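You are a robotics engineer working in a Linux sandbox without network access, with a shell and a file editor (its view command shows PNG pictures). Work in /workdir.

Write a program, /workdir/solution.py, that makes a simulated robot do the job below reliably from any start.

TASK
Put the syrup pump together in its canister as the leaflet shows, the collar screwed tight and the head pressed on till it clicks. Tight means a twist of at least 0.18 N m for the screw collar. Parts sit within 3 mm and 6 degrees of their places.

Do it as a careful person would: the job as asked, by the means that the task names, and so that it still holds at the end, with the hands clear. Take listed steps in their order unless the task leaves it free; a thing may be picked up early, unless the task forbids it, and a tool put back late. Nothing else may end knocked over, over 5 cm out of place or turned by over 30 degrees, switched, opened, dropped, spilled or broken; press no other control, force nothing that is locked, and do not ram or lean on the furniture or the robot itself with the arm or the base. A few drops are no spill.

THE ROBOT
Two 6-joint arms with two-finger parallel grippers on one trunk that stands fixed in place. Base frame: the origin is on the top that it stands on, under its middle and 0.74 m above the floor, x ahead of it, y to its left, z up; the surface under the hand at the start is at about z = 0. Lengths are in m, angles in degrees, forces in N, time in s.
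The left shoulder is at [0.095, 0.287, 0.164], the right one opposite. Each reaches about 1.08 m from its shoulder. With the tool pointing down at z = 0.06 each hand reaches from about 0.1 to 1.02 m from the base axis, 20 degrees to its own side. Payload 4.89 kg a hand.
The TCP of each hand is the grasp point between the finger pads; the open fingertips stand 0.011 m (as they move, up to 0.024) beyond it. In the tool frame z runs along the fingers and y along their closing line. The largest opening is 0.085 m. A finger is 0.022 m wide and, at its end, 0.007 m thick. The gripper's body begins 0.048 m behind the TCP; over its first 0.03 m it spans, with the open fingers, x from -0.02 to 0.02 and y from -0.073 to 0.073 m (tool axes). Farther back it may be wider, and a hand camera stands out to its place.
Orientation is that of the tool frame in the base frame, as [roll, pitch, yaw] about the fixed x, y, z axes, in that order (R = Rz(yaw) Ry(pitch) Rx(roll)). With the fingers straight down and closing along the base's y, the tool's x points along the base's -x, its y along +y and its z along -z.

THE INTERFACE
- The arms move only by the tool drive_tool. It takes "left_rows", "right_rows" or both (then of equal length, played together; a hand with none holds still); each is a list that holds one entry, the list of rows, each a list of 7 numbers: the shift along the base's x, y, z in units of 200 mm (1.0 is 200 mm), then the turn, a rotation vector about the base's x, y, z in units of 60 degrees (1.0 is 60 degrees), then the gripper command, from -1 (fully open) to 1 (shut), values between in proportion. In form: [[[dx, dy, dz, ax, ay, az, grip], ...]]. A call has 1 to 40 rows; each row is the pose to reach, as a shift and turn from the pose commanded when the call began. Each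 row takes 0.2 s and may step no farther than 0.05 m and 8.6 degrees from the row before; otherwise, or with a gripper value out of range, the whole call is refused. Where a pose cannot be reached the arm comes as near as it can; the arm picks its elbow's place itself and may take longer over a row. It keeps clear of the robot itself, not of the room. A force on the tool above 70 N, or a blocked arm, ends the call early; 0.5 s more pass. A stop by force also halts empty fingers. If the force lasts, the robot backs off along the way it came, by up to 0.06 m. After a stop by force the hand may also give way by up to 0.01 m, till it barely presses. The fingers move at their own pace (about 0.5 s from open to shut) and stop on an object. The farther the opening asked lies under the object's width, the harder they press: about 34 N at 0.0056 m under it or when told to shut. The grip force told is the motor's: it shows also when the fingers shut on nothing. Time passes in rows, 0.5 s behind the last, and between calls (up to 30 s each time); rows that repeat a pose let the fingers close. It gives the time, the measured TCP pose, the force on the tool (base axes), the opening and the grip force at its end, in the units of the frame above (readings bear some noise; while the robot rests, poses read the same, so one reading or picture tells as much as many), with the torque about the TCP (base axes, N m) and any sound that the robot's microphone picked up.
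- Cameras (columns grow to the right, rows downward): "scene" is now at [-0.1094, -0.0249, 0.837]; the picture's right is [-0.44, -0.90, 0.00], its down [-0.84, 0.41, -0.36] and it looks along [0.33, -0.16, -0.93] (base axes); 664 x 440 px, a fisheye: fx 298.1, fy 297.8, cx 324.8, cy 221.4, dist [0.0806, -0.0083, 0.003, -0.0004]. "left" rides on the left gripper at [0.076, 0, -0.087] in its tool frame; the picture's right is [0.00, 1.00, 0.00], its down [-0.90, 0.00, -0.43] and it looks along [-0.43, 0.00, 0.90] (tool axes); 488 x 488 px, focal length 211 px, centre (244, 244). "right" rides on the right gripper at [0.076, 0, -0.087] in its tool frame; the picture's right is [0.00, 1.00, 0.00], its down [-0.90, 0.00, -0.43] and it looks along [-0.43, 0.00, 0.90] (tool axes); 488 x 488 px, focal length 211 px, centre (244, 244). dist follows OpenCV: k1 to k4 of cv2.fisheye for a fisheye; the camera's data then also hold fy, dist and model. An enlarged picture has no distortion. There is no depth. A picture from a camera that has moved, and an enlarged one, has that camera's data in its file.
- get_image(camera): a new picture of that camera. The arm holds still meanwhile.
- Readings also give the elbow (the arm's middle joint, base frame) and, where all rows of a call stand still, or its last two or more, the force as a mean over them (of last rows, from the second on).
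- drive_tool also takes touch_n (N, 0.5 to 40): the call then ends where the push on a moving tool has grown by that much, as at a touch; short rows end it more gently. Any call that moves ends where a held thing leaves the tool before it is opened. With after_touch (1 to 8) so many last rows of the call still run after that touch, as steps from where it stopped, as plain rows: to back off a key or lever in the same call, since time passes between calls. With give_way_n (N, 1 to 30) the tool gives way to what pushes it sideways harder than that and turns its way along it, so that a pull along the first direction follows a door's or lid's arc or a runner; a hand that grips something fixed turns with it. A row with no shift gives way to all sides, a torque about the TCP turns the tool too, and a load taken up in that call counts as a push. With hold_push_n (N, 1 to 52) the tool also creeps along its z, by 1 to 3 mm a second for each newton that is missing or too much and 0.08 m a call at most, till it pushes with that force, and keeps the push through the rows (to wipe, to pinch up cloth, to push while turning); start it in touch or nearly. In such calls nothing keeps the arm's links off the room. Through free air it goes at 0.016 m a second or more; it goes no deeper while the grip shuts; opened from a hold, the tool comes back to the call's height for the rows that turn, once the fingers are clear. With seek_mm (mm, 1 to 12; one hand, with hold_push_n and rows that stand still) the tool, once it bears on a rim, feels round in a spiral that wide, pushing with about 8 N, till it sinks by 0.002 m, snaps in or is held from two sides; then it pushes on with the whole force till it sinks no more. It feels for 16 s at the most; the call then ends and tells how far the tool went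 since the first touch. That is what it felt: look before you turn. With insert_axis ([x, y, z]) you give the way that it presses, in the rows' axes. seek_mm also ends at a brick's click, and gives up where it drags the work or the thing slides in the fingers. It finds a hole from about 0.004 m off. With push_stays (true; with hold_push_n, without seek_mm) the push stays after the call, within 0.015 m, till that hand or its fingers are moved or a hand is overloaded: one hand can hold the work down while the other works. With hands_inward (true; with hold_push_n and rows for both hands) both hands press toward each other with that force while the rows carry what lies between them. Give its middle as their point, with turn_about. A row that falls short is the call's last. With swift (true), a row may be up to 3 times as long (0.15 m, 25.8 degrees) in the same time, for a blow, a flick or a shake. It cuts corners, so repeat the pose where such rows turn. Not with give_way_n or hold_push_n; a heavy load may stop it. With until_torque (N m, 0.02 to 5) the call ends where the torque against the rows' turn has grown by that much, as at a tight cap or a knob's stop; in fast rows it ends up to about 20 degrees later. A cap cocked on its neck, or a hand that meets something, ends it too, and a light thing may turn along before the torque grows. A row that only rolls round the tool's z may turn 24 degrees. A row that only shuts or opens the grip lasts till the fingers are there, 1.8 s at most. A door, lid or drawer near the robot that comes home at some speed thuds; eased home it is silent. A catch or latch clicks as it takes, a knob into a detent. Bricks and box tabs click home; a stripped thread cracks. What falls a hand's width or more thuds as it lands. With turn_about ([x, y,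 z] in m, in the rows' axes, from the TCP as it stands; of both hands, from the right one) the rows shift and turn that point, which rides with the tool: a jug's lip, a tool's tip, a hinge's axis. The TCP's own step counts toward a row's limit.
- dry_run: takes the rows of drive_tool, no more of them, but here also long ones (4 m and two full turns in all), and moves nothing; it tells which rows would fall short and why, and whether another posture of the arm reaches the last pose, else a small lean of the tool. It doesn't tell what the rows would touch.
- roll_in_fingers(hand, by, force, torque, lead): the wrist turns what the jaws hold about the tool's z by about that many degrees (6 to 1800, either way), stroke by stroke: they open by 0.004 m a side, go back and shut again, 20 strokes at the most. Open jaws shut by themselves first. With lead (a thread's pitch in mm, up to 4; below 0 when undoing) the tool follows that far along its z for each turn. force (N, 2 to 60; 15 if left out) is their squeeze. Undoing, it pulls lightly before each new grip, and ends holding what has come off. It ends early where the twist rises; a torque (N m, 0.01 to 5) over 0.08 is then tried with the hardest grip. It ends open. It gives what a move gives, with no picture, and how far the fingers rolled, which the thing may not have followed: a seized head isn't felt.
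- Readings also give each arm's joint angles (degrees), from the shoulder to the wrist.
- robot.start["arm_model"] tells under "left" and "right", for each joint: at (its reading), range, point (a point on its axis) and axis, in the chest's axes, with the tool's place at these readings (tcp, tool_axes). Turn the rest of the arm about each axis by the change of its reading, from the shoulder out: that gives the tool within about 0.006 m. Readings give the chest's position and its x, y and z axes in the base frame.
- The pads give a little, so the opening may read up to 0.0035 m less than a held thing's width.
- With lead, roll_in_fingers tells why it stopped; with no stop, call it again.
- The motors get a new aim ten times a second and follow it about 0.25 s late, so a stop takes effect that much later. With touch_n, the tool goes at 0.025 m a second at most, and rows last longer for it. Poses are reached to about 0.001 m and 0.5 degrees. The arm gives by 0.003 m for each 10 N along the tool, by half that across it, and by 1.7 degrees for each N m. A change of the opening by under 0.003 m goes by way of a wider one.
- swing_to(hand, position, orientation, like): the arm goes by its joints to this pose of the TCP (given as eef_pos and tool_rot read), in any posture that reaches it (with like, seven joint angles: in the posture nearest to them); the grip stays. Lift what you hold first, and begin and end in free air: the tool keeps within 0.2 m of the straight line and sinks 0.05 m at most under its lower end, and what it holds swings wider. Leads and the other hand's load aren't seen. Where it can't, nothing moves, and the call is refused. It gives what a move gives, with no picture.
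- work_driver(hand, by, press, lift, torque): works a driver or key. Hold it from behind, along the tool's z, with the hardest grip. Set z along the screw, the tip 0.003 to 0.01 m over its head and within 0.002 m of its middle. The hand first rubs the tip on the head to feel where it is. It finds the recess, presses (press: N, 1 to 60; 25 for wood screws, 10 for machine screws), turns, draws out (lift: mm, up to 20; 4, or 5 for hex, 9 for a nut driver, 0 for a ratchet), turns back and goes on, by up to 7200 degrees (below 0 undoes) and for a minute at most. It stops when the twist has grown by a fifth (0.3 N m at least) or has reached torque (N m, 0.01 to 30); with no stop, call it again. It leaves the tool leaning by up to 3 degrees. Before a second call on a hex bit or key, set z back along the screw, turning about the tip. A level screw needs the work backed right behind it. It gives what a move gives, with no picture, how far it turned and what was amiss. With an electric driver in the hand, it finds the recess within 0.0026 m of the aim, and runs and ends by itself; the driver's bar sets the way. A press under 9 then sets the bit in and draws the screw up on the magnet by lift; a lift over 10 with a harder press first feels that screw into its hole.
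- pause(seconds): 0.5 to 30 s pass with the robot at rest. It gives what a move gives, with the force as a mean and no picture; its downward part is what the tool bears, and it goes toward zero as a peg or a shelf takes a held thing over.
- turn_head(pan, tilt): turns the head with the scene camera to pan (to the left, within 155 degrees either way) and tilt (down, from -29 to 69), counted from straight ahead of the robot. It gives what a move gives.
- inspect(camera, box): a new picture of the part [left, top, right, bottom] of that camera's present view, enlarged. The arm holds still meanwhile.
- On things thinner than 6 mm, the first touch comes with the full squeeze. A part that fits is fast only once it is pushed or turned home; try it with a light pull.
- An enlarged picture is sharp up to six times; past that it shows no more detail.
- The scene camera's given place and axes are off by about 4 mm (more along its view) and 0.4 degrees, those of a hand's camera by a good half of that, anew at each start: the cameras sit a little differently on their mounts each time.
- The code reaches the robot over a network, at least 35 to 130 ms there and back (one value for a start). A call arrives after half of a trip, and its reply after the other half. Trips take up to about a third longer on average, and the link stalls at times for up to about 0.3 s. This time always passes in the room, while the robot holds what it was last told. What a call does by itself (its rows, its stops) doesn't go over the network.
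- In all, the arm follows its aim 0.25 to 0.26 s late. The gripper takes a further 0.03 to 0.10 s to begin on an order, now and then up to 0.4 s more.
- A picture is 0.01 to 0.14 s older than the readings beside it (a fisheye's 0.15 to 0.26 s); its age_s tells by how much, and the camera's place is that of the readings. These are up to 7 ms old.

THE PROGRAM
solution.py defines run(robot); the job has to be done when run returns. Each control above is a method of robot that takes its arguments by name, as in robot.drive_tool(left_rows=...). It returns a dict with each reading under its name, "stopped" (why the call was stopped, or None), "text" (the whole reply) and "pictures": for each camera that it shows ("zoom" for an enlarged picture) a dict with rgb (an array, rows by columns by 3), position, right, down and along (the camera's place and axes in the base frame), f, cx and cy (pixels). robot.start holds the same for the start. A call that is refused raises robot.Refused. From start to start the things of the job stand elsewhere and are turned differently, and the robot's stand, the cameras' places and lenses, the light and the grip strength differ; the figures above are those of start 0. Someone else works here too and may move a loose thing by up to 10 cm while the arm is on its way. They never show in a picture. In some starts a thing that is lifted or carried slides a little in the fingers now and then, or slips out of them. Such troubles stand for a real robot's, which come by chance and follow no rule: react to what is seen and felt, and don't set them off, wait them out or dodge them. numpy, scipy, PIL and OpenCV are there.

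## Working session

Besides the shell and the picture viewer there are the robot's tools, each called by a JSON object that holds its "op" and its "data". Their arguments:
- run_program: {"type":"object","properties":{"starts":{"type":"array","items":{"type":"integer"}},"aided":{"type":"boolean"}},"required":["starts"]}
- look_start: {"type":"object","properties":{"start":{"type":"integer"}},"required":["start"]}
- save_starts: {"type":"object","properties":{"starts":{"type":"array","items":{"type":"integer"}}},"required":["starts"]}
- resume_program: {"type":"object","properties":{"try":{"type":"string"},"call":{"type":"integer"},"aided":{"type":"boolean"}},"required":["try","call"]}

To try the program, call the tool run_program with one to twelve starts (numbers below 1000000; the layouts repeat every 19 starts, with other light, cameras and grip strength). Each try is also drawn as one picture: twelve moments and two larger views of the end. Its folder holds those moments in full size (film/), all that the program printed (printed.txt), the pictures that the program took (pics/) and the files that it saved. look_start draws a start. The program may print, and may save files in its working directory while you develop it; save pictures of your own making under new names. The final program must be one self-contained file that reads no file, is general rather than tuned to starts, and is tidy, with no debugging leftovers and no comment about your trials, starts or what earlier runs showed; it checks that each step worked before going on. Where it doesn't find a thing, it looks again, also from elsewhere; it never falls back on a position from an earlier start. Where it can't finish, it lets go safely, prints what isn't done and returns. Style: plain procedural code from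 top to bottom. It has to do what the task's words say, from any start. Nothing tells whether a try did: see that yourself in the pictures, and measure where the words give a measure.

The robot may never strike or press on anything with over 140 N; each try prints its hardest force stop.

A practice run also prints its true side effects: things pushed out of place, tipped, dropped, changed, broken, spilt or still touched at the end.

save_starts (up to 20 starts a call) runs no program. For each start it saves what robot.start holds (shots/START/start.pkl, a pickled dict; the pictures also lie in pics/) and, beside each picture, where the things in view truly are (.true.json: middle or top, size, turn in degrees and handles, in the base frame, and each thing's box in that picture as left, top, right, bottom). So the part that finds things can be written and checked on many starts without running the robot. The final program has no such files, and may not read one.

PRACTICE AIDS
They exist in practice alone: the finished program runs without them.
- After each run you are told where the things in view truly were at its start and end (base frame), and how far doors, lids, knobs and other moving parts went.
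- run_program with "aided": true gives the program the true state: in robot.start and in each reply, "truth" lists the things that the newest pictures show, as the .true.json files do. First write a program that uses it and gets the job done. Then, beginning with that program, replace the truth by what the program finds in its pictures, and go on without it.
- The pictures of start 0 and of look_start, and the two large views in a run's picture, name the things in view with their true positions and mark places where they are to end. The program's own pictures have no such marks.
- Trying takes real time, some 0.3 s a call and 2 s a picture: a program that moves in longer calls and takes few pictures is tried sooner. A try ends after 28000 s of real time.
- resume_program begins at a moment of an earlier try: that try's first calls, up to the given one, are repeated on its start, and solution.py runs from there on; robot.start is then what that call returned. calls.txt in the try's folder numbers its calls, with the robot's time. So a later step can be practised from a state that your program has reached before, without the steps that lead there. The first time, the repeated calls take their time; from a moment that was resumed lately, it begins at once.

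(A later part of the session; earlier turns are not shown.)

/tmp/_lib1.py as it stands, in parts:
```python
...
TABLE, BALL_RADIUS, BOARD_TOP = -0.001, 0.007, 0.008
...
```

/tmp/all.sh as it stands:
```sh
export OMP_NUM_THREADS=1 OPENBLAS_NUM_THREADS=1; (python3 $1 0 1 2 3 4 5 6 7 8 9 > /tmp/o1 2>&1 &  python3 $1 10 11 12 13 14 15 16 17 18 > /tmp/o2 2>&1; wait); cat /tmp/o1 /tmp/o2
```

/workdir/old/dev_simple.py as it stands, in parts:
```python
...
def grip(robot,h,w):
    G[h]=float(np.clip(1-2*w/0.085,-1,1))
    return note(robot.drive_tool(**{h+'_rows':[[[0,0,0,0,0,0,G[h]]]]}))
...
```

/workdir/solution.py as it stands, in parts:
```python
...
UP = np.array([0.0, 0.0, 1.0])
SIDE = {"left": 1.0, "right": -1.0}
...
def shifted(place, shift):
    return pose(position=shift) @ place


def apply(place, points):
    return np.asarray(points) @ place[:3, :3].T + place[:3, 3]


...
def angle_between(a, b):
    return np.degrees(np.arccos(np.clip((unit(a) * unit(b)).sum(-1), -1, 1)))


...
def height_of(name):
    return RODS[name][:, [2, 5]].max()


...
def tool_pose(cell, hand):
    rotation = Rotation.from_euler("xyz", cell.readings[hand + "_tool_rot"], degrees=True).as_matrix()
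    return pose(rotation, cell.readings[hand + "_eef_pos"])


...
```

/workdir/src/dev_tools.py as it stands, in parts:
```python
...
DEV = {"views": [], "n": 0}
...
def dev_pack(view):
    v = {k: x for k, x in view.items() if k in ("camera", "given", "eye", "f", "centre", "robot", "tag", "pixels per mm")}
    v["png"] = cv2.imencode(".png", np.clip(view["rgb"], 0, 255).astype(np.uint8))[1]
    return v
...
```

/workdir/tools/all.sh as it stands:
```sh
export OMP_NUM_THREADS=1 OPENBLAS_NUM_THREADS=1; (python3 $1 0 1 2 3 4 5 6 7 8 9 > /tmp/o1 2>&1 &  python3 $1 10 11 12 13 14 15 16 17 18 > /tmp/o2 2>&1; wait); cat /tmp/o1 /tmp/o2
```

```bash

def check_canister(cell, views):
    """Measure the canister's place again, if the pictures show enough of where it was."""
    before, others = cell.places["canister"], all_but(cell, "canister")
    if sum(shows(view, apply(before, probes("canister")), others).mean() for view in views) < 0.5:
        return
    place, agreed = fit("canister", before, views, others, [0.004, 0.002, 0.001, 0.001], freedom_of("canister", before))
    if agreed < 0.3 or np.linalg.norm(place[:3, 3] - before[:3, 3]) > 0.006:
        raise RuntimeError("the canister is not where it was")
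    set_place(cell, "canister", place)


def stripe_votes(cell, view):
    """For each degree round the canister: 1 where the label's orange stripe shows, -1 where it doesn't, else 0."""
    outward = turn(UP, np.arange(360))[:, :, 0]
    rings = cell.places["canister"][:3, 3] + 0.0552 * outward + np.array([0.078, 0.085, 0.092])[:, None, None] * UP
    logs = np.log(sample(view["rgb"], project(view, rings)) + 12)
    below, stripe, above = logs[..., 0] - logs[..., 1]
    facing = angle_between(outward[:, :2], (view["eye"][:3, 3] - rings[1])[:, :2]) < 75
    seen = facing & shows(view, rings[1], all_but(cell, "canister"))
    return seen * (2 * ramp(stripe - np.maximum(below, above), 0.05, 0.3) - 1)


def find_label(cell):
    """Go round the canister till its whole label shows, and turn its x axis there."""
    bearing = np.degrees(np.arctan2(cell.places["canister"][1, 0], cell.places["canister"][0, 0]))
    for _ in range(7):
        outward = turn(UP, bearing)[:, 0]
        point = cell.places["canister"][:3, 3] + 0.058 * outward + 0.085 * UP
        for hand in sorted(SIDE, key=lambda one: (one in cell.held, -SIDE[one] * outward[1])):
            park(cell, OTHER[hand])
            if go_to_see(cell, hand, point, [0.28, 0.34], [45, 35, 25], (), lambda goal: angle_between(-goal[:2, 2], outward[:2]) < 15):
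                view = picture_of(cell, hand, "canister", cell.places["canister"])
                break
        else:
            bearing += 50
            continue
        check_canister(cell, [view])
        votes = stripe_votes(cell, view)
        covered = sum(np.roll(votes, shift) for shift in range(-36, 37))
        if covered.max() > 64:
            set_place(cell, "canister", pose(turn(UP, covered.argmax()), cell.places["canister"][:3, 3]))
            return
        bearing = covered.argmax() if covered.max() > 6 else bearing + 130
    raise RuntimeError("the canister's label was not found")


def in_barrel(cell, hand, name):
    """Look straight down the barrel: the ball brightens its dark bottom, and the spring's last coil glitters."""
    mouth = pump_top(cell)[1]
    if not go_to_see(cell, hand, mouth, [0.15, 0.18], [0], cell.built):
        raise RuntimeError(f"the {hand} hand cannot look into the barrel")
    check_canister(cell, [picture_of(cell, hand, "canister", cell.places["canister"])])
    view = look(cell, hand, mouth, 0.04)
    return True


def look_at_pump(cell, hand, name):
    """Where a part sits in or on the pump, or None."""
    park(cell, OTHER[hand])
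    seat = seat_of(cell, name)
    if name in ("ball", "spring"):
        return seat if in_barrel(cell, hand, name) else None
    views = close_views(cell, hand, name, shifted(seat, 0.01 * UP), [50, 40, 60], [name, *cell.built])
    check_canister(cell, [picture_of(cell, hand, "canister", cell.places["canister"])])
    found = [home_in(name, shifted(seat, lift * UP), views, all_but(cell, name), [0.002, 0.002, 0.004, 3, 3, 3]) for lift in (0, 0.012)]
    place, sureness = max(found, key=lambda one: one[1])
    return place if sureness > 0.8 * SURE else None
E
cat > src/j_grip.py <<'E'


# ---------------------------------------------------------------- gripping

# Where a part may be held, the best first: (height on its axis, its width there, how far the fingertips reach past).
HOLDS = {"barrel": [(0.098, 0.029, 0.01), (0.066, 0.029, 0.008), (0.125, 0.029, 0.004)], "ball": [(0.007, 0.014, 0.0045)],
         "spring": [(0.034, 0.02, 0.006)], "plunger": [(0.06, 0.012, 0.004), (0.04, 0.012, 0.005), (0.007, 0.022, 0.006)],
         "collar": [(0.01, 0.0535, 0.005)], "ring": [(0.007, 0.025, 0.004)],
         "head": [(0.02, 0.0355, 0.008), (0.005, 0.022, 0.005)]}
# How far a part's foot has to be under the pump's top for the pump to guide it.
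GUIDED = {"barrel": 0.06, "ball": -0.004, "spring": 0.012, "plunger": 0.012, "collar": 0.04, "ring": 0.02, "head": 0.01}
SPARE, STANDOFF, HOVER = 0.012, 0.04, 0.03


@lru_cache(maxsize=None)
def grips_of(name):
    """The ways to hold a part, each with the tool's pose in the part's frame."""
    grips = []
    for rank, (height, width, depth) in enumerate(HOLDS[name]):
        spheres = hand_spheres(width)
        for tilt in range(-165, 181, 15):
            rotations = turn(UP, np.arange(0, 360, 10)) @ turn([0, 1, 0], tilt) @ POINT_DOWN
            for tool in pose(rotations, height * UP - (fingertip(width) - depth) * rotations[:, :, 2]):
                if (rod_distance(apply(tool, spheres[:, :3]), RODS[name]) - spheres[:, 3]).min() > -0.001:
                    grips.append(SimpleNamespace(tool=tool, width=width, tilt=tilt, cost=2 * rank + abs(tilt) / 30))
    return grips


def release_height(cell, name, in_hand, width):
    """How low the part's foot can be brought before the hand would meet the pump."""
    spheres = np.vstack([hand_spheres(width), hand_spheres(width + SPARE)])
    centres = apply(np.linalg.inv(in_hand), spheres[:, :3])
    rods = np.vstack([placed_rods(pose(position=SEAT[part] * UP), RODS[part]) for part in cell.built])
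    for height in np.arange(rods[:, 5].max() + 0.01, SEAT[name] - 0.004, -0.001):
        if (rod_distance(centres + height * UP, rods) - spheres[:, 3]).min() < 0.0025:
            break
    return height + cell.places["canister"][2, 3]


def plan_insertion(cell, hand, name, in_hand, width):
    """The tool's poses at hovering, letting go and drawing back, for the part's best turn on the pump; or None."""
    low, top = release_height(cell, name, in_hand, width), pump_top(cell)[1]
    if low > top[2] - GUIDED[name]:
        return None
    at_hand, choices = hand_spheres(width + SPARE), []
    for yaw in [0] if name == "head" else range(0, 360, 15):
        rotation = cell.places["canister"][:3, :3] @ turn(UP, yaw)
        hover, lowest = pose(rotation, [top + HOVER * UP, [*top[:2], low]]) @ np.linalg.inv(in_hand)
        way = np.array([hover, lowest, backed(lowest, STANDOFF), backed(hover, STANDOFF)])
        joints = joints_for(hand, way)
        gap = arm_gap(cell, hand, joints, at_hand)
        if gap > 0.015 and np.ptp(joints, axis=0).max() < 60:
            gap = min(gap, room_gap(cell, carried_spheres(way, at_hand), [name, *cell.built]).min())
            margin = min((joints - JOINT_LOW).min(), (JOINT_HIGH - joints).min())
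            if gap > 0.015:
                choices.append((1000 * min(gap, 0.05) + min(margin, 30) - abs(joints[0, 5]) / 30, way))
    return max(choices, key=lambda one: one[0], default=(0, None))[1]


def same_places(name, place):
    """The spring and the ring are the same either way up."""
    flipped = place @ pose(turn([1, 0, 0], 180), height_of(name) * UP)
    return [place, flipped] if name in ("spring", "ring") else [place]


def held_as(name, in_hand):
    """A part's pose in the hand; the ball's is taken to lie along the fingers."""
    return pose(POINT_DOWN, middle_of(name, in_hand) + BALL_RADIUS * UP) if name == "ball" else in_hand


def plan_pick(cell, name, hands):
    """The best (hand, place, grip) to pick a part up; grips that allow no insertion come last."""
    choices = []
    for place in same_places(name, cell.places[name]):
        for grip in grips_of(name):
            tool = place @ grip.tool
            lean = angle_between(tool[:3, 2], -UP)
            if lean > 50 or abs(tool[2, 1]) > 0.45:
                continue
            way = np.vstack([backed(tool, np.linspace(0, STANDOFF, 5)), shifted(tool, np.outer([0.015, 0.03, 0.06], UP))])
            shutting = carried_spheres(way[:1], hand_spheres(grip.width))
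            gap = min(room_gap(cell, carried_spheres(way, hand_spheres(grip.width + SPARE)), [name]).min(),
                      room_gap(cell, shutting, [name]).min() + 0.002)
            if gap > 0:
                cost = grip.cost + lean / 40 + 10 * abs(tool[2, 1]) + 0.012 / (gap + 0.001)
                for hand in hands:
                    joints = joints_for(hand, way)
                    if np.ptp(joints, axis=0).max() < 45:
                        margin = min((joints - JOINT_LOW).min(), (JOINT_HIGH - joints).min())
                        choices.append((cost + 10 / (margin + 1) - 3 * SIDE[hand] * tool[1, 3], hand, place, grip, joints))
    second_best, refused = None, set()
    for _, hand, place, grip, joints in sorted(choices, key=lambda one: one[0]):
        kind = (hand, grip.cost, grip.tilt, id(grip) if name == "head" else 0)
        if kind not in refused and arm_gap(cell, hand, joints, hand_spheres(grip.width + SPARE)) > 0.008:
            if plan_insertion(cell, hand, name, held_as(name, np.linalg.inv(grip.tool)), grip.width) is not None:
                return hand, place, grip
            refused.add(kind)
            second_best = second_best or (hand, place, grip)
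    if second_best is None:
        raise RuntimeError(f"there is no room to grip the {name}")
    return second_best


def take_hold(cell, hand, name, place, grip):
    """Approach a part, make sure that it is still there and shut the fingers on it."""
    goal = place @ grip.tool
    set_opening(cell, hand, grip.width + SPARE)
    travel(cell, hand, backed(goal, STANDOFF))
    seen, sureness = find_at(cell, name, [picture_of(cell, hand, name, place)], place)
    if sureness < 0.5 * SURE or np.linalg.norm((middle_of(name, seen) - middle_of(name, place))[:2]) > 0.005:
        raise RuntimeError(f"the {name} is not where it was")
    settle(cell, hand, backed(goal, STANDOFF), within=0.0007)
    if glide(cell, hand, goal, 0.003, touch_n=5)["stopped"] and np.linalg.norm((tool_pose(cell, hand) - goal)[:3, 3]) > 0.003:
        glide(cell, hand, backed(goal, STANDOFF))
        raise RuntimeError(f"the fingers met something on their way to the {name}")
    settle(cell, hand, goal)
    width = set_opening(cell, hand, 0)
    if abs(width - grip.width) > 0.004:
        set_opening(cell, hand, max(width, grip.width) + SPARE)
        glide(cell, hand, backed(goal, STANDOFF))
        raise RuntimeError(f"the fingers missed the {name}")
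    cell.held[hand], cell.held_width[hand] = (name, held_as(name, np.linalg.inv(tool_pose(cell, hand)) @ place)), width
    cell.places.pop(name, None)


def let_go(cell, hand):
    """Open the fingers a little and draw them back; gives the place where the part was left."""
    place = tool_pose(cell, hand) @ cell.held.pop(hand)[1]
    set_opening(cell, hand, cell.held_width[hand] + SPARE + 0.004)
    glide(cell, hand, backed(tool_pose(cell, hand), STANDOFF), 0.008)
    return place


def pick_up(cell, name):
    if name not in cell.places:
        raise RuntimeError(f"the {name} was not found")
    hand = plan_pick(cell, name, SIDE)[0]
    park(cell, OTHER[hand])
    locate(cell, hand, name)
    check_canister(cell, [picture_of(cell, hand, "canister", cell.places["canister"])])
    _, place, grip = plan_pick(cell, name, [hand])
    take_hold(cell, hand, name, place, grip)
    glide(cell, hand, shifted(tool_pose(cell, hand), 0.03 * UP), 0.008)
    rise(cell, hand)


def watch_load(cell, hand, points, way):
    """Bring the other hand's camera to where it sees the points from the side and is out of this hand's way."""
    own_sight = np.mean(points, axis=0) - eye_pose(cell, hand, tool_pose(cell, hand))[:3, 3]
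    swept = np.vstack([body_spheres(hand, joints, hand_spheres(FULL_OPENING)) for joints in joints_for(hand, way)])
    go_to_see(cell, OTHER[hand], points, [0.26, 0.32, 0.38], [60, 70, 50, 40], cell.built,
              lambda goal: 50 < angle_between(goal[:3, 2], own_sight) < 130, swept)


def measure_load(cell, hand):
    """See with both cameras how the part lies in the fingers; it may have slid."""
    name, in_hand = cell.held[hand]
    if name == "ball":
        return
    guess, others = tool_pose(cell, hand) @ in_hand, all_but(cell, name)
    views = [picture_of(cell, camera, name, guess) for camera in SIDE]
    place, agreed = fit(name, guess, views, others, [0.002, 0.001, 0.001], [0.001] * 3 + [0.5] * 3)
    for freedom in ([0.003] * 3 + [4] * 3, [0.007] * 3 + [10] * 3):
        slid = home_in(name, guess, views, others, freedom)[0]
        slid, slid_agreed = fit(name, slid, views, others, [0.001], freedom)
        if slid_agreed > agreed + 0.06:
            place, agreed = slid, slid_agreed
    cell.held[hand] = (name, np.linalg.inv(tool_pose(cell, hand)) @ place)


def plan_handover(cell, giver):
    """A pose of the giving hand in free air, and a grip of the other hand that allows the insertion; or None."""
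    (name, in_hand), taker = cell.held[giver], OTHER[giver]
    lean, bearing, roll = [values.ravel() for values in np.meshgrid(range(30, 106, 15), range(0, 360, 20), range(0, 360, 30))]
    rotations = turn(UP, bearing) @ turn([0, 1, 0], lean) @ turn(UP, roll) @ POINT_DOWN
    offers = pose(rotations, [0.4, 0, 0.36] - rotations @ middle_of(name, in_hand))
    giving, giving_hand = joints_for(giver, offers), hand_spheres(opening_now(cell, giver) + SPARE)
    choices = []
    for grip in grips_of(name):
        if abs(grip.tilt) <= 90:
            way = backed(in_hand @ grip.tool, np.linspace(0, STANDOFF, 3))
            gap = sphere_gap(np.vstack(carried_spheres(way, hand_spheres(grip.width + SPARE))), giving_hand)
            if gap > 0.003:
                choices.append((grip.cost + 0.012 / gap, grip))
    for _, grip in sorted(choices, key=lambda one: one[0]):
        taking, taking_hand = joints_for(taker, offers @ in_hand @ grip.tool), hand_spheres(grip.width + SPARE)
        joints = np.stack([giving, taking, joints_for(giver, backed(offers, 2 * STANDOFF)),
                           joints_for(taker, backed(offers @ in_hand @ grip.tool, STANDOFF))])
        margins = np.nan_to_num(np.minimum(joints - JOINT_LOW, JOINT_HIGH - joints).min((0, 2)))
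        if margins.max() < 8 or plan_insertion(cell, taker, name, np.linalg.inv(grip.tool), grip.width) is None:
            continue
        for k in np.argsort(-margins)[:(margins > 8).sum()]:
            links = [np.concatenate(arm_chain(hand, one[k])[1], axis=1)[0] for hand, one in ((giver, giving), (taker, taking))]
            if min(free_gap(cell, giver, joints[0::2, k], giving_hand, links[1]),
                   free_gap(cell, taker, joints[1::2, k], taking_hand, links[0])) > 0.025:
                return offers[k], grip
    return None


def hand_over(cell, giver):
    """Pass a part that is held the wrong way round to the other hand."""
    name, taker = cell.held[giver][0], OTHER[giver]
    plan = plan_handover(cell, giver)
    if plan is None:
        put_down(cell, giver)
        raise RuntimeError(f"the {name} could not be put in as it was held")
    offer, grip = plan
    park(cell, taker)
    travel(cell, giver, offer)
    watch_load(cell, giver, load_spheres(name, offer @ cell.held[giver][1])[:, :3], offer)
    measure_load(cell, giver)
    take_hold(cell, taker, name, tool_pose(cell, giver) @ cell.held[giver][1], grip)
    let_go(cell, giver)
    glide(cell, giver, backed(tool_pose(cell, giver), STANDOFF))
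    park(cell, giver)


def put_down(cell, hand):
    """Set the held part down on the freest spot of the table."""
    name, in_hand = cell.held[hand]
    at_hand = hand_and_load(cell, hand)
    x, y, yaw = [values.ravel() for values in np.meshgrid(np.arange(0.2, 0.5, 0.03), np.arange(-0.1, 0.4, 0.03), [-90, 0, 90])]
    reach = max(apply(in_hand, load_rims(name))[:, 2].max(), fingertip(opening_now(cell, hand)))
    spots = pose(turn(UP, yaw) @ POINT_DOWN, np.column_stack([x, SIDE[hand] * y, np.full(len(x), reach + TABLE)]))
    spheres, (rods, boxes) = carried_spheres(spots, at_hand), solids(cell.places)
    gaps = [(np.minimum(rod_distance(one[:, :3], rods), box_distance(one[:, :3], boxes)) - one[:, 3]).min() for one in spheres]
    park(cell, OTHER[hand])
    for spot in spots[np.argsort(gaps)[::-1]]:
        if arm_gap(cell, hand, joints_for(hand, backed(spot, np.array([0, STANDOFF]))), at_hand) > 0.02:
            travel(cell, hand, backed(spot, STANDOFF))
            glide(cell, hand, spot, 0.002, touch_n=3)
            cell.places[name] = let_go(cell, hand)
            rise(cell, hand)
            return
    raise RuntimeError(f"there is no room to put the {name} down")
E
cat > src/k_build.py <<'E'


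# ---------------------------------------------------------------- building

# How far above its seat a part rests before it is screwed or pressed home.
LOOSE = {"collar": 0.0135, "head": 0.009}
THREAD_PITCH, TIGHT, PRESS = 3, 0.3, 24


def press(cell, hand, depth, most):
    """Press down in short steps; tells whether a click came before this depth or force."""
    for _ in range(int(depth / 0.0015)):
        reply = drive(cell, hand, shifted(tool_pose(cell, hand), -0.0015 * UP))
        if "snap" in reply["text"] or "click" in reply["text"]:
            return True
        if reply[hand + "_force"][2] > most:
            break
    return False


def lower_in(cell, hand):
    """Aim the hovering part at the pump and lower it by feel; tells whether it went all the way."""
    check_canister(cell, [picture_of(cell, camera, "canister", cell.places["canister"]) for camera in SIDE])
    target, top = pump_top(cell)
    views = [look(cell, camera, top - 0.01 * UP, 0.08) for camera in SIDE]
    place = fit(target, cell.places[target], views, all_but(cell, target), [0.004, 0.002, 0.001, 0.001], [0.002, 0.002, 0.001, 1, 1, 1])[0]
    entry = apply(place, height_of(target) * UP)
    measure_load(cell, hand)
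    name, in_hand = cell.held[hand]
    rotation = (tool_pose(cell, hand) @ in_hand)[:3, :3]
    rotation = Rotation.align_vectors([UP], [rotation[:, 2]])[0].as_matrix() @ rotation
    if name == "head":
        rotation = cell.places["canister"][:3, :3]
    low, guided = release_height(cell, name, in_hand, opening_now(cell, hand)), top[2] - GUIDED[name]
    feet = [entry + 0.015 * UP, entry + 0.005 * UP, [*entry[:2], max(guided, low)], [*top[:2], max(guided - 0.004, low)], [*top[:2], low]]
    goals = pose(rotation, feet) @ np.linalg.inv(in_hand)
    glide(cell, hand, goals[0], 0.005)
    for k, goal in enumerate(goals[1:]):
        if glide(cell, hand, goal, 0.002, touch_n=4)["stopped"]:
            break
        if k == 0:
            settle(cell, hand, goal)
    return (tool_pose(cell, hand) @ in_hand)[2, 3] < max(low, SEAT[name] + LOOSE.get(name, 0)) + 0.004


def put_in(cell):
    """Carry the held part to the pump, lower it in and let it go; gives the hand that did so."""
    for _ in range(3):
        (hand, (name, in_hand)), = cell.held.items()
        way = plan_insertion(cell, hand, name, in_hand, opening_now(cell, hand))
        if way is None:
            hand_over(cell, hand)
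            continue
        park(cell, OTHER[hand])
        travel(cell, hand, way[0])
        watch_load(cell, hand, pump_top(cell)[1] + np.outer([0, HOVER, HOVER + 0.4 * height_of(name)], UP), way)
        if lower_in(cell, hand):
            if name == "head":
                cell.clicked = press(cell, hand, 0.02, PRESS)
            let_go(cell, hand)
            cell.places[name] = shifted(seat_of(cell, name), LOOSE.get(name, 0) * UP)
            rise(cell, hand, cell.places[name][2, 3] + height_of(name))
            rise(cell, hand)
            return hand
        rise(cell, hand)
    put_down(cell, *cell.held)
    raise RuntimeError(f"the {name} did not go in")


def over_pump(cell, hand, height):
    """Bring a hand down the pump's axis from above, till its TCP is at this height."""
    choices = cell.places["canister"] @ pose(turn(UP, np.arange(0, 360, 10)) @ POINT_DOWN, height * UP)
    goal = choices[np.nan_to_num(np.abs(joints_for(hand, choices)[:, 5]), nan=360).argmin()]
    park(cell, OTHER[hand])
    travel(cell, hand, backed(goal, 0.29 - height))
    check_canister(cell, [picture_of(cell, hand, "canister", cell.places["canister"])])
    goal[:2, 3] = cell.places["canister"][:2, 3]
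    if glide(cell, hand, goal, 0.004, touch_n=5)["stopped"] and tool_pose(cell, hand)[2, 3] > goal[2, 3] + 0.003:
        raise RuntimeError("the fingers met something above the pump")
    settle(cell, hand, goal)


def tighten_collar(cell, hand):
    """Screw the collar down, gripping it as low as the plunger's stem lets the hand come."""
    set_opening(cell, hand, HOLDS["collar"][0][1] + SPARE + 0.004)
    over_pump(cell, hand, SEAT["plunger"] + height_of("plunger") - 0.045)
    for _ in range(2):
        reply = call(cell, "roll_in_fingers", hand=hand, by=1800, force=20, torque=TIGHT, lead=THREAD_PITCH)
        if reply["stopped"]:
            break
    rise(cell, hand)
    if "torque asked for" not in (reply["stopped"] or ""):
        raise RuntimeError(f"the collar did not come tight: {reply['stopped']}")


def press_head(cell, hand):
    """Press the head home with the shut fingertips."""
    set_opening(cell, hand, 0)
    over_pump(cell, hand, cell.places["head"][2, 3] + height_of("head") + fingertip(0) + 0.005)
    cell.clicked = press(cell, hand, 0.035, 2 * PRESS)
    rise(cell, hand, 0.25)


def off_seat(cell, name):
    """How far a part is from its seat: sideways, upward and in degrees."""
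    place, seat = cell.places[name], seat_of(cell, name)
    shift = middle_of(name, place) - middle_of(name, seat)
    tilt = min(angle_between(one[:3, 2], UP) for one in same_places(name, place))
    return np.hypot(*shift[:2]), shift[2], np.linalg.norm(rotation_between(seat, place)) if name == "head" else tilt


def is_on_pump(cell, name, above):
    if name not in cell.places:
        return False
    sideways, upward, degrees = off_seat(cell, name)
    return sideways < 0.004 and -0.003 < upward < above + 0.003 and degrees < 6


def build_in(cell, name):
    """One try at a step of the leaflet, going on from however things stand."""
    hand = "left" if cell.places["canister"][1, 3] > 0 else "right"
    if name == "head":
        find_label(cell)
    if not is_on_pump(cell, name, LOOSE.get(name, 0)):
        if not cell.held:
            pick_up(cell, name)
        hand = put_in(cell)
    if name == "collar":
        tighten_collar(cell, hand)
    if name == "head" and not cell.clicked:
        press_head(cell, hand)
    place = look_at_pump(cell, hand, name)
    if place is None:
        del cell.places[name]
        raise RuntimeError(f"the {name} does not show in the pump")
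    cell.places[name] = place
    if not is_on_pump(cell, name, 0):
        raise RuntimeError(f"the {name} does not sit in its place")
    cell.built.append(name)


def take_stock(cell):
    """After trouble: get the hands clear and find everything again."""
    call(cell, "pause", seconds=1)
    for hand in SIDE:
        if hand not in cell.held and cell.asked[hand] == 0:
            set_opening(cell, hand, cell.held_width[hand] + SPARE)
        rise(cell, hand, 0.25)
    in_hands = [name for name, _ in cell.held.values()]
    survey(cell, [name for name in MATERIAL if name not in cell.built[1:] + in_hands], ["leaflet", "canister"])
    name = list(SEAT)[len(cell.built)]
    if name in cell.handled and not in_hands:
        place = look_at_pump(cell, "right", name)
        if place is not None:
            cell.places[name] = place


def persist(cell, step, *arguments):
    """Do a step; where it goes wrong, take stock and try again."""
    for attempt in range(6):
        try:
            if attempt:
                take_stock(cell)
            return step(cell, *arguments)
        except RuntimeError as trouble:
            print(f"Trouble: {trouble}.")
    raise RuntimeError("the step failed again and again")


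def clear_hands(cell):
    for hand in SIDE:
        rise(cell, hand, 0.25)
    for hand in list(cell.held):
        put_down(cell, hand)
    for hand in SIDE:
        park(cell, hand)


def run(robot):
    cell = SimpleNamespace(robot=robot, readings=dict(robot.start), places={}, built=["canister"], far=0.9, clicked=False,
                           held={}, handled=set(), held_width=dict.fromkeys(SIDE, 0.0), asked=dict.fromkeys(SIDE, FULL_OPENING),
                           mount={}, mount_error=dict.fromkeys(SIDE, np.eye(4)))
    for hand in SIDE:
        cell.mount[hand] = np.linalg.inv(tool_pose(cell, hand)) @ camera_pose(robot.start["pictures"][hand])
    try:
        for hand in SIDE:
            rise(cell, hand, 0.38)
        survey(cell, ["leaflet", "canister"], ["leaflet", "canister"])
        for hand in ("right", "left"):
            persist(cell, calibrate, hand)
        cell.places = {name: cell.places[name] for name in ("leaflet", "canister")}
        persist(cell, survey, list(MATERIAL), ["leaflet", "canister"])
        for name in list(SEAT)[1:]:
            persist(cell, build_in, name)
        print("The pump is put together.")
    except RuntimeError as trouble:
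        print(f"Giving up, as {trouble}. Not done: {', '.join(list(SEAT)[len(cell.built):])}.")
    try:
        clear_hands(cell)
    except RuntimeError as trouble:
        print(f"The hands could not be parked: {trouble}.")
E
sed -i 's/^    cell.places.pop(name, None)\n\n\ndef let_go//' src/j_grip.py
python3 - <<'E'
s=open('/workdir/src/j_grip.py').read(); s=s.replace("    cell.places.pop(name, None)\n\n\ndef let_go","    cell.places.pop(name, None)\n    cell.handled.add(name)\n\n\ndef let_go"); open('/workdir/src/j_grip.py','w').write(s)
E
cat > tools/plan.py <<'E'
import sys; sys.path.insert(0,'/workdir/tools'); from lib import *
from fake import Fake
def fake_cell(n):
    robot=Fake(globals(),n)
    cell = SimpleNamespace(robot=robot, readings=dict(robot.start), places={}, built=["canister"], far=0.9, clicked=False, held={}, handled=set(), held_width=dict.fromkeys(SIDE, 0.0), asked=dict.fromkeys(SIDE, FULL_OPENING), mount=robot.mount, mount_error=dict.fromkeys(SIDE, np.eye(4)))
    for h in SIDE: rise(cell,h,.38)
    for h in SIDE: park(cell,h)
    P=pickle.load(open(f'/workdir/tools/P{n}.pkl','rb')); P['canister']=pose(turn(UP,truth_full(n)['canister']['yaw']-90),P['canister'][:3,3])
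    for k,p in P.items(): set_place(cell,k,p)
    return cell
if __name__=='__main__':
  for n in map(int,sys.argv[1:]):
    cell=fake_cell(n); o=[]; t0=time.time()
    for name in list(SEAT)[1:]:
        try:
            h,p,g=plan_pick(cell,name,SIDE); T=p@g.tool
            gap=room_gap(cell,carried_spheres(backed(T,np.linspace(0,.04,5)),hand_spheres(g.width+SPARE)),[name]).min()
            w=plan_insertion(cell,h,name,held_as(name,np.linalg.inv(g.tool)),g.width)
            o.append(f'{name[:3]} {h[0]} t{g.tilt} r{(g.cost-abs(g.tilt)/30)/2:.0f} l{angle_between(T[:3,2],-UP):.0f} g{gap*1000:.1f} '+('NOINS' if w is None else f'{(w[1]@held_as(name,np.linalg.inv(g.tool)))[2,3]*1000:.0f}'))
            if w is None:
                cell.held[h]=(name,np.linalg.inv(g.tool)); cell.readings[h+'_width']=g.width; cell.places.pop(name); r=plan_handover(cell,h); cell.held={}
                o.append('HO none' if r is None else f'HO z{r[0][:3,2]} t{r[1].tilt}')
        except RuntimeError as e: o.append(str(e))
        cell.built.append(name); cell.places[name]=seat_of(cell,name)
    print(n,' | '.join(o),round(time.time()-t0),flush=True)
E
cp /tmp/all.sh tools/all.sh; bash tools/all.sh tools/plan.py
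```

```text
0 bar l t-75 r0 l11 g6.7 58 | bal l t0 r0 l0 g5.3 155 | spr r t0 r0 l1 g27.8 130 | plu l t90 r0 l5 g1.1 128 | col r t0 r0 l0 g9.2 135 | rin r t0 r0 l1 g3.0 160 | hea r t0 r0 l1 g8.1 192 10
1 bar l t-75 r0 l11 g9.3 59 | bal l t0 r0 l0 g5.2 156 | spr l t0 r0 l1 g30.8 131 | plu r t90 r0 l5 g1.3 129 | col r t-15 r0 l15 g7.0 130 | rin r t0 r0 l3 g5.8 161 | hea r t0 r0 l1 g15.2 193 10
2 bar l t90 r0 l3 g10.5 57 | bal l t0 r0 l0 g5.3 155 | spr l t15 r0 l16 g28.6 132 | plu l t0 r0 l0 g55.0 128 | col r t0 r0 l0 g9.6 135 | rin l t0 r0 l1 g3.4 160 | hea r t15 r0 l15 g13.9 192 11
3 bar l t-75 r0 l16 g5.5 58 | bal l t0 r0 l0 g5.3 155 | spr l t0 r0 l2 g26.5 130 | plu l t0 r0 l0 g47.6 128 | col l t0 r0 l0 g10.3 135 | rin r t0 r0 l0 g2.6 160 | hea r t0 r0 l15 g14.2 192 10
4 bar l t-75 r0 l3 g8.6 58 | bal l t0 r0 l0 g5.4 155 | spr l t0 r0 l1 g23.3 130 | plu l t0 r0 l0 g52.8 128 | col r t0 r0 l1 g10.2 135 | rin r t0 r0 l0 g2.9 160 | hea r t0 r0 l1 g15.9 192 11
5 bar r t-75 r0 l4 g6.3 60 | bal r t0 r0 l0 g4.3 157 | spr l t15 r0 l16 g11.8 134 | plu l t0 r0 l1 g36.0 130 | col r t0 r0 l0 g8.2 137 | rin r t0 r0 l1 g4.7 162 | hea r t0 r0 l1 g14.9 194 11
6 bar l t90 r0 l5 g7.8 58 | bal l t15 r0 l15 g5.2 156 | spr l t0 r0 l3 g14.1 131 | plu l t0 r0 l1 g47.0 129 | col r t0 r0 l0 g9.0 136 | rin r t0 r0 l1 g5.6 161 | hea r t0 r0 l0 g15.3 193 12
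7 bar l t-75 r0 l11 g9.2 59 | bal l t0 r0 l0 g5.3 156 | spr l t0 r0 l1 g26.0 131 | plu l t0 r0 l0 g27.8 129 | col r t0 r0 l1 g6.7 136 | rin l t0 r0 l0 g4.0 161 | hea r t15 r0 l14 g14.4 193 11
8 bar l t-75 r0 l16 g9.5 59 | bal l t0 r0 l0 g5.4 156 | spr r t0 r0 l2 g28.8 131 | plu l t0 r0 l0 g44.5 129 | col r t30 r0 l30 g3.5 125 | rin l t0 r0 l1 g4.6 161 | hea r t0 r0 l1 g14.2 193 11
9 bar l t-75 r0 l11 g10.4 59 | bal l t0 r0 l0 g5.1 156 | spr l t0 r0 l2 g27.0 131 | plu l t0 r0 l0 g48.5 129 | col r t0 r0 l1 g6.4 136 | rin r t0 r0 l1 g5.6 161 | hea r t0 r0 l12 g15.1 193 11
10 bar r t-75 r0 l10 g7.1 57 | bal l t0 r0 l0 g5.4 154 | spr l t0 r0 l2 g29.9 129 | plu l t0 r0 l0 g58.3 127 | col r t-30 r0 l30 g6.3 123 | rin r t0 r0 l1 g2.6 159 | hea r t-165 r1 l15 g16.7 NOINS | HO z[ 0.1  0.7 -0.7] t0 15
11 bar l t-75 r0 l11 g9.2 59 | bal l t0 r0 l0 g5.3 156 | spr l t0 r0 l1 g30.3 131 | plu r t90 r0 l5 g1.1 129 | col r t0 r0 l1 g8.4 136 | rin r t0 r0 l1 g5.1 161 | hea r t-15 r0 l15 g13.0 193 9
12 bar l t90 r0 l4 g9.9 57 | bal l t0 r0 l0 g5.2 155 | spr l t0 r0 l2 g19.2 130 | plu l t0 r0 l0 g56.3 128 | col l t-15 r0 l3 g8.1 129 | rin r t0 r0 l1 g5.7 160 | hea r t0 r0 l10 g16.4 192 10
13 bar l t-75 r0 l15 g4.8 59 | bal l t0 r0 l0 g5.2 156 | spr l t0 r0 l1 g29.7 131 | plu l t0 r0 l0 g55.3 129 | col r t0 r0 l0 g7.9 136 | rin r t0 r0 l0 g3.9 161 | hea r t15 r0 l14 g11.3 193 10
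14 bar l t-75 r0 l10 g8.8 59 | bal l t0 r0 l0 g5.2 156 | spr l t0 r0 l1 g29.7 131 | plu l t0 r0 l0 g54.6 129 | col r t0 r0 l1 g8.4 136 | rin r t0 r0 l0 g1.8 161 | hea l t0 r0 l1 g8.0 193 10
15 bar r t90 r0 l10 g2.8 58 | bal l t0 r0 l0 g5.3 156 | spr l t0 r0 l1 g30.1 131 | plu l t0 r0 l0 g52.2 129 | col r t0 r0 l13 g9.7 136 | rin l t0 r0 l0 g3.9 161 | hea l t-15 r0 l11 g7.6 193 10
16 bar l t-75 r0 l16 g4.9 59 | bal l t0 r0 l0 g3.5 156 | spr r t0 r0 l1 g26.3 131 | plu l t0 r0 l0 g32.1 129 | col r t15 r0 l14 g4.3 130 | rin r t0 r0 l1 g3.4 161 | hea r t-15 r0 l14 g12.2 193 10
17 bar l t-75 r0 l10 g6.7 59 | bal l t0 r0 l0 g5.2 156 | spr l t0 r0 l8 g20.7 131 | plu l t0 r0 l1 g45.8 129 | col r t0 r0 l0 g6.9 136 | rin r t0 r0 l1 g3.2 161 | hea r t0 r0 l1 g16.1 193 10
18 bar l t-75 r0 l10 g7.2 59 | bal l t0 r0 l0 g5.4 156 | spr l t0 r0 l1 g27.1 131 | plu l t0 r0 l0 g11.0 129 | col r t0 r0 l1 g6.8 136 | rin r t-15 r0 l15 g4.1 163 | hea r t0 r0 l1 g15.0 193 10
```

```bash
cd /workdir; cat > tools/sub.py <<'E'
def sub(fn,a,b):
    fn='/workdir/src/'+fn; s=open(fn).read(); assert s.count(a)==1,(fn,a,s.count(a)); open(fn,'w').write(s.replace(a,b))
E
python3 - <<'E'
exec(open('/workdir/tools/sub.py').read())
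sub('j_grip.py','(0.007, 0.014, 0.0045)','(0.007, 0.014, 0.0032)')
sub('j_grip.py','if abs(width - grip.width) > 0.004:','if not -0.004 < width - grip.width < 0.0025:')
sub('i_survey.py','''    cell.places[name] = place
    if name == "canister":
''','''    cell.places[name] = shifted(place, (TABLE - place[2, 3]) * UP) if name == "canister" or "board" in name else place
    if name == "canister":
''')
E
cat > src/dev_hooks.py <<'E'

import sys as _sys, resource as _res, traceback as _tb
_L = open("log.txt", "w"); _S = {"cell": None, "n": 0, "truth": {}}
def _log(*a):
    c = _S["cell"]; print(f"{_S['n']:4d} {c.readings['time'] if c else 0:5.0f}", *a, file=_L, flush=True)
def _callers(k=2):
    f = _sys._getframe(k); out = []
    while f:
        if f.f_code.co_name[0] not in "_<" and f.f_code.co_name not in ("persist", "run", "picture_of", "call", "drive", "glide"): out.append(f.f_code.co_name)
        f = f.f_back
    return out
def _hook(name):
    def _deco(g):
        f = globals()[name]; globals()[name] = lambda *a, **k: g(f, *a, **k)
    return _deco
def _err(name, p):
    if p is None: return "None"
    t = _S["truth"].get(name); c = apply(p, [.029 * (name == "head"), 0, height_of(name) / 2])
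    s = f"at {c * 1000} tilt {angle_between(p[:3, 2], UP):.1f}"
    if t: s += f" err {(c - t['centre']) * 1000} ttilt {t['tilt']}"
    if t and name in ("head", "canister"): s += f" dyaw {(np.degrees(np.arctan2(p[1, 0], p[0, 0])) - t['yaw'] + 270) % 360 - 180:.1f}"
    return s
@_hook("call")
def _(f, cell, control, **k):
    _S["cell"] = cell; _S["n"] += 1; cell.readings.pop("truth", None)
    try: r = f(cell, control, **k)
    finally:
        R = cell.readings
        for t in R.get("truth", []): _S["truth"][t["name"].split()[-1] if "board" not in t["name"] else "tube board" if t["centre"][2] > .03 else "pin board"] = t
        extra = [l for l in R["text"].split("\n") if l and not l.startswith(("left", "right", "chest", "head pan", "time"))]
        if extra and control != "inspect": _log("  !", _callers()[:1], [e[:150] for e in extra])
    if _callers()[0] == "press": h = [x for x in SIDE if x + "_rows" in k][0]; _log("    press", R[h + "_eef_pos"], R[h + "_force"])
    return r
def _keep(cell, v):
    v["tag"] = "/".join(_callers(3)[:3]); p = dev_pack(v)
    p.update(n=_S["n"], places=dict(cell.places), held=dict(cell.held), built=list(cell.built), tools={h: tool_pose(cell, h) for h in SIDE}, truth=dict(_S["truth"])); DEV["views"].append(p); return v
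@_hook("look")
def _(f, cell, *a): return _keep(cell, f(cell, *a))
@_hook("look_wide")
def _(f, cell, *a): return _keep(cell, f(cell, *a))
for _n in ("find_at", "find_between"):
    @_hook(_n)
    def _(f, cell, name, *a):
        r = f(cell, name, *a); _log("   ", f.__name__, _callers()[:1], name, f"{r[1]:.2f}", _err(name, r[0])); return r
@_hook("fit")
def _(f, name, *a):
    r = f(name, *a)
    if _callers()[0] != "home_in": _log("    fit", _callers()[:2], name, f"{r[1]:.2f}", _err(name, r[0]), f"moved {(r[0] - a[0])[:3, 3] * 1000}")
    return r
@_hook("home_in")
def _(f, name, *a):
    r = f(name, *a)
    if _callers()[0] == "look_at_pump": _log("    home_in", name, f"{r[1]:.2f}", _err(name, r[0]))
    return r
@_hook("fit_mount")
def _(f, *a):
    r = f(*a); _log("    mount", r[0][:3, 3] * 1000, _err("canister", r[1]), np.array(r[2]) * 100); return r
@_hook("set_opening")
def _(f, cell, hand, o):
    r = f(cell, hand, o)
    if o == 0: _log("    shut", r, cell.readings[hand + "_gripper_force"], cell.readings[hand + "_force"])
    return r
@_hook("plan_pick")
def _(f, *a):
    r = f(*a); _log("    plan", r[0], r[2].tilt, r[2].cost); return r
@_hook("lower_in")
def _(f, cell, hand):
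    r = f(cell, hand); _log("    lowered", r, (tool_pose(cell, hand) @ cell.held[hand][1])[:3, 3] * 1000, cell.readings[hand + "_force"]); return r
@_hook("find_label")
def _(f, cell):
    f(cell); _log("    label", _err("canister", cell.places["canister"]))
for _n in "survey calibrate build_in pick_up put_in tighten_collar press_head look_at_pump take_stock hand_over put_down clear_hands go_to_see in_barrel".split():
    @_hook(_n)
    def _(f, *a, **k):
        if f.__name__ != "go_to_see": _log(f.__name__, *[x for x in a if isinstance(x, str)])
        try: r = f(*a, **k)
        except RuntimeError as e:
            if not hasattr(e, "seen"): e.seen = 1; _log("  TROUBLE", e, [x.name for x in _tb.extract_tb(e.__traceback__) if x.name[0] not in "_<"])
            raise
        if r is False: _log("   ", f.__name__, "False", _callers()[:2])
        return r
@_hook("run")
def _(f, robot):
    t0 = _time.time()
    try: f(robot)
    finally:
        pickle.dump(DEV["views"], open("views.pkl", "wb")); _log("END real", round(_time.time() - t0), "cpu", round(_time.process_time()), "MB", _res.getrusage(0).ru_maxrss // 1000)
E
cat > tools/mk.sh <<'E'
cd /workdir; cat src/[a-z]_*.py src/dev_tools.py src/dev_hooks.py "$@" > solution.py; python3 -m py_compile solution.py
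E
bash tools/mk.sh
```

```text
(no output)
```

{"op": "run_program", "data": {"starts": [0,10], "aided": true}}

```text
start 0: the program ran to its end; ended at 631 s after 472 calls; force stops 0; side effects: none; picture: runs/015_start0/film.png
truly, at the start (base frame, m): syrup canister middle [0.372, 0.05, 0.072], turned -165.0 degrees; pump barrel middle [0.374, 0.18, 0.015], turned 80.0 degrees; steel spring middle [0.131, 0.205, 0.021], turned 9.0 degrees; pump plunger middle [0.462, 0.159, 0.009], turned -178.0 degrees; portion ring middle [0.431, -0.07, 0.007], turned 164.0 degrees; screw collar middle [0.247, -0.198, 0.025], turned 158.0 degrees; pump head middle [0.223, -0.104, 0.015], turned -99.0 degrees; leaflet middle [0.592, 0.103, 0.133], turned -91.0 degrees; parts board middle [0.308, -0.259, 0.017], turned -102.0 degrees; parts board middle [0.358, 0.32, 0.042], turned -90.0 degrees
truly, at the end (base frame, m): syrup canister middle [0.372, 0.05, 0.072], turned -165.0 degrees; pump barrel middle [0.373, 0.05, 0.093], turned 52.0 degrees; steel spring middle [0.131, 0.205, 0.021], turned 9.0 degrees; pump plunger middle [0.462, 0.159, 0.009], turned -178.0 degrees; portion ring middle [0.431, -0.07, 0.007], turned 164.0 degrees; screw collar middle [0.247, -0.198, 0.025], turned 158.0 degrees; pump head middle [0.223, -0.104, 0.015], turned -99.0 degrees
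Trouble: drive_tool was refused: row 1 steps farther than a row can; nothing moved.
Trouble: drive_tool was refused: row 1 steps farther than a row can; nothing moved.
Trouble: drive_tool was refused: row 1 steps farther than a row can; nothing moved.
Trouble: drive_tool was refused: row 1 steps farther than a row can; nothing moved.
Trouble: drive_tool was refused: row 1 steps farther than a row can; nothing moved.
Trouble: drive_tool was refused: row 1 steps farther than a row can; nothing moved.
Giving up, as the step failed again and again. Not done: spring, plunger, collar, ring, head.

start 10: the program ran to its end; ended at 815 s after 430 calls; force stops 0; side effects: none; picture: runs/015_start10/film.png
truly, at the start (base frame, m): syrup canister middle [0.279, -0.047, 0.072], turned 102.0 degrees; pump barrel middle [0.358, -0.179, 0.015], turned 31.0 degrees; steel spring middle [0.147, 0.128, 0.029], turned 136.0 degrees; pump plunger middle [0.345, 0.334, 0.046], turned 85.0 degrees; portion ring middle [0.394, -0.041, 0.007], turned 89.0 degrees; pump head middle [0.202, -0.188, 0.015], turned 88.0 degrees; leaflet middle [0.556, -0.15, 0.133], turned -93.0 degrees; parts board middle [0.305, -0.378, 0.017], turned -91.0 degrees
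truly, at the end (base frame, m): syrup canister middle [0.278, -0.048, 0.072], turned 96.0 degrees; pump barrel middle [0.278, -0.048, 0.093], turned 121.0 degrees; pump plunger middle [0.279, -0.049, 0.172], turned 32.0 degrees; portion ring middle [0.278, -0.049, 0.169], turned 88.0 degrees; screw collar middle [0.278, -0.048, 0.146], turned -96.0 degrees; pump head middle [0.307, -0.045, 0.212], turned 97.0 degrees
The pump is put together.
```

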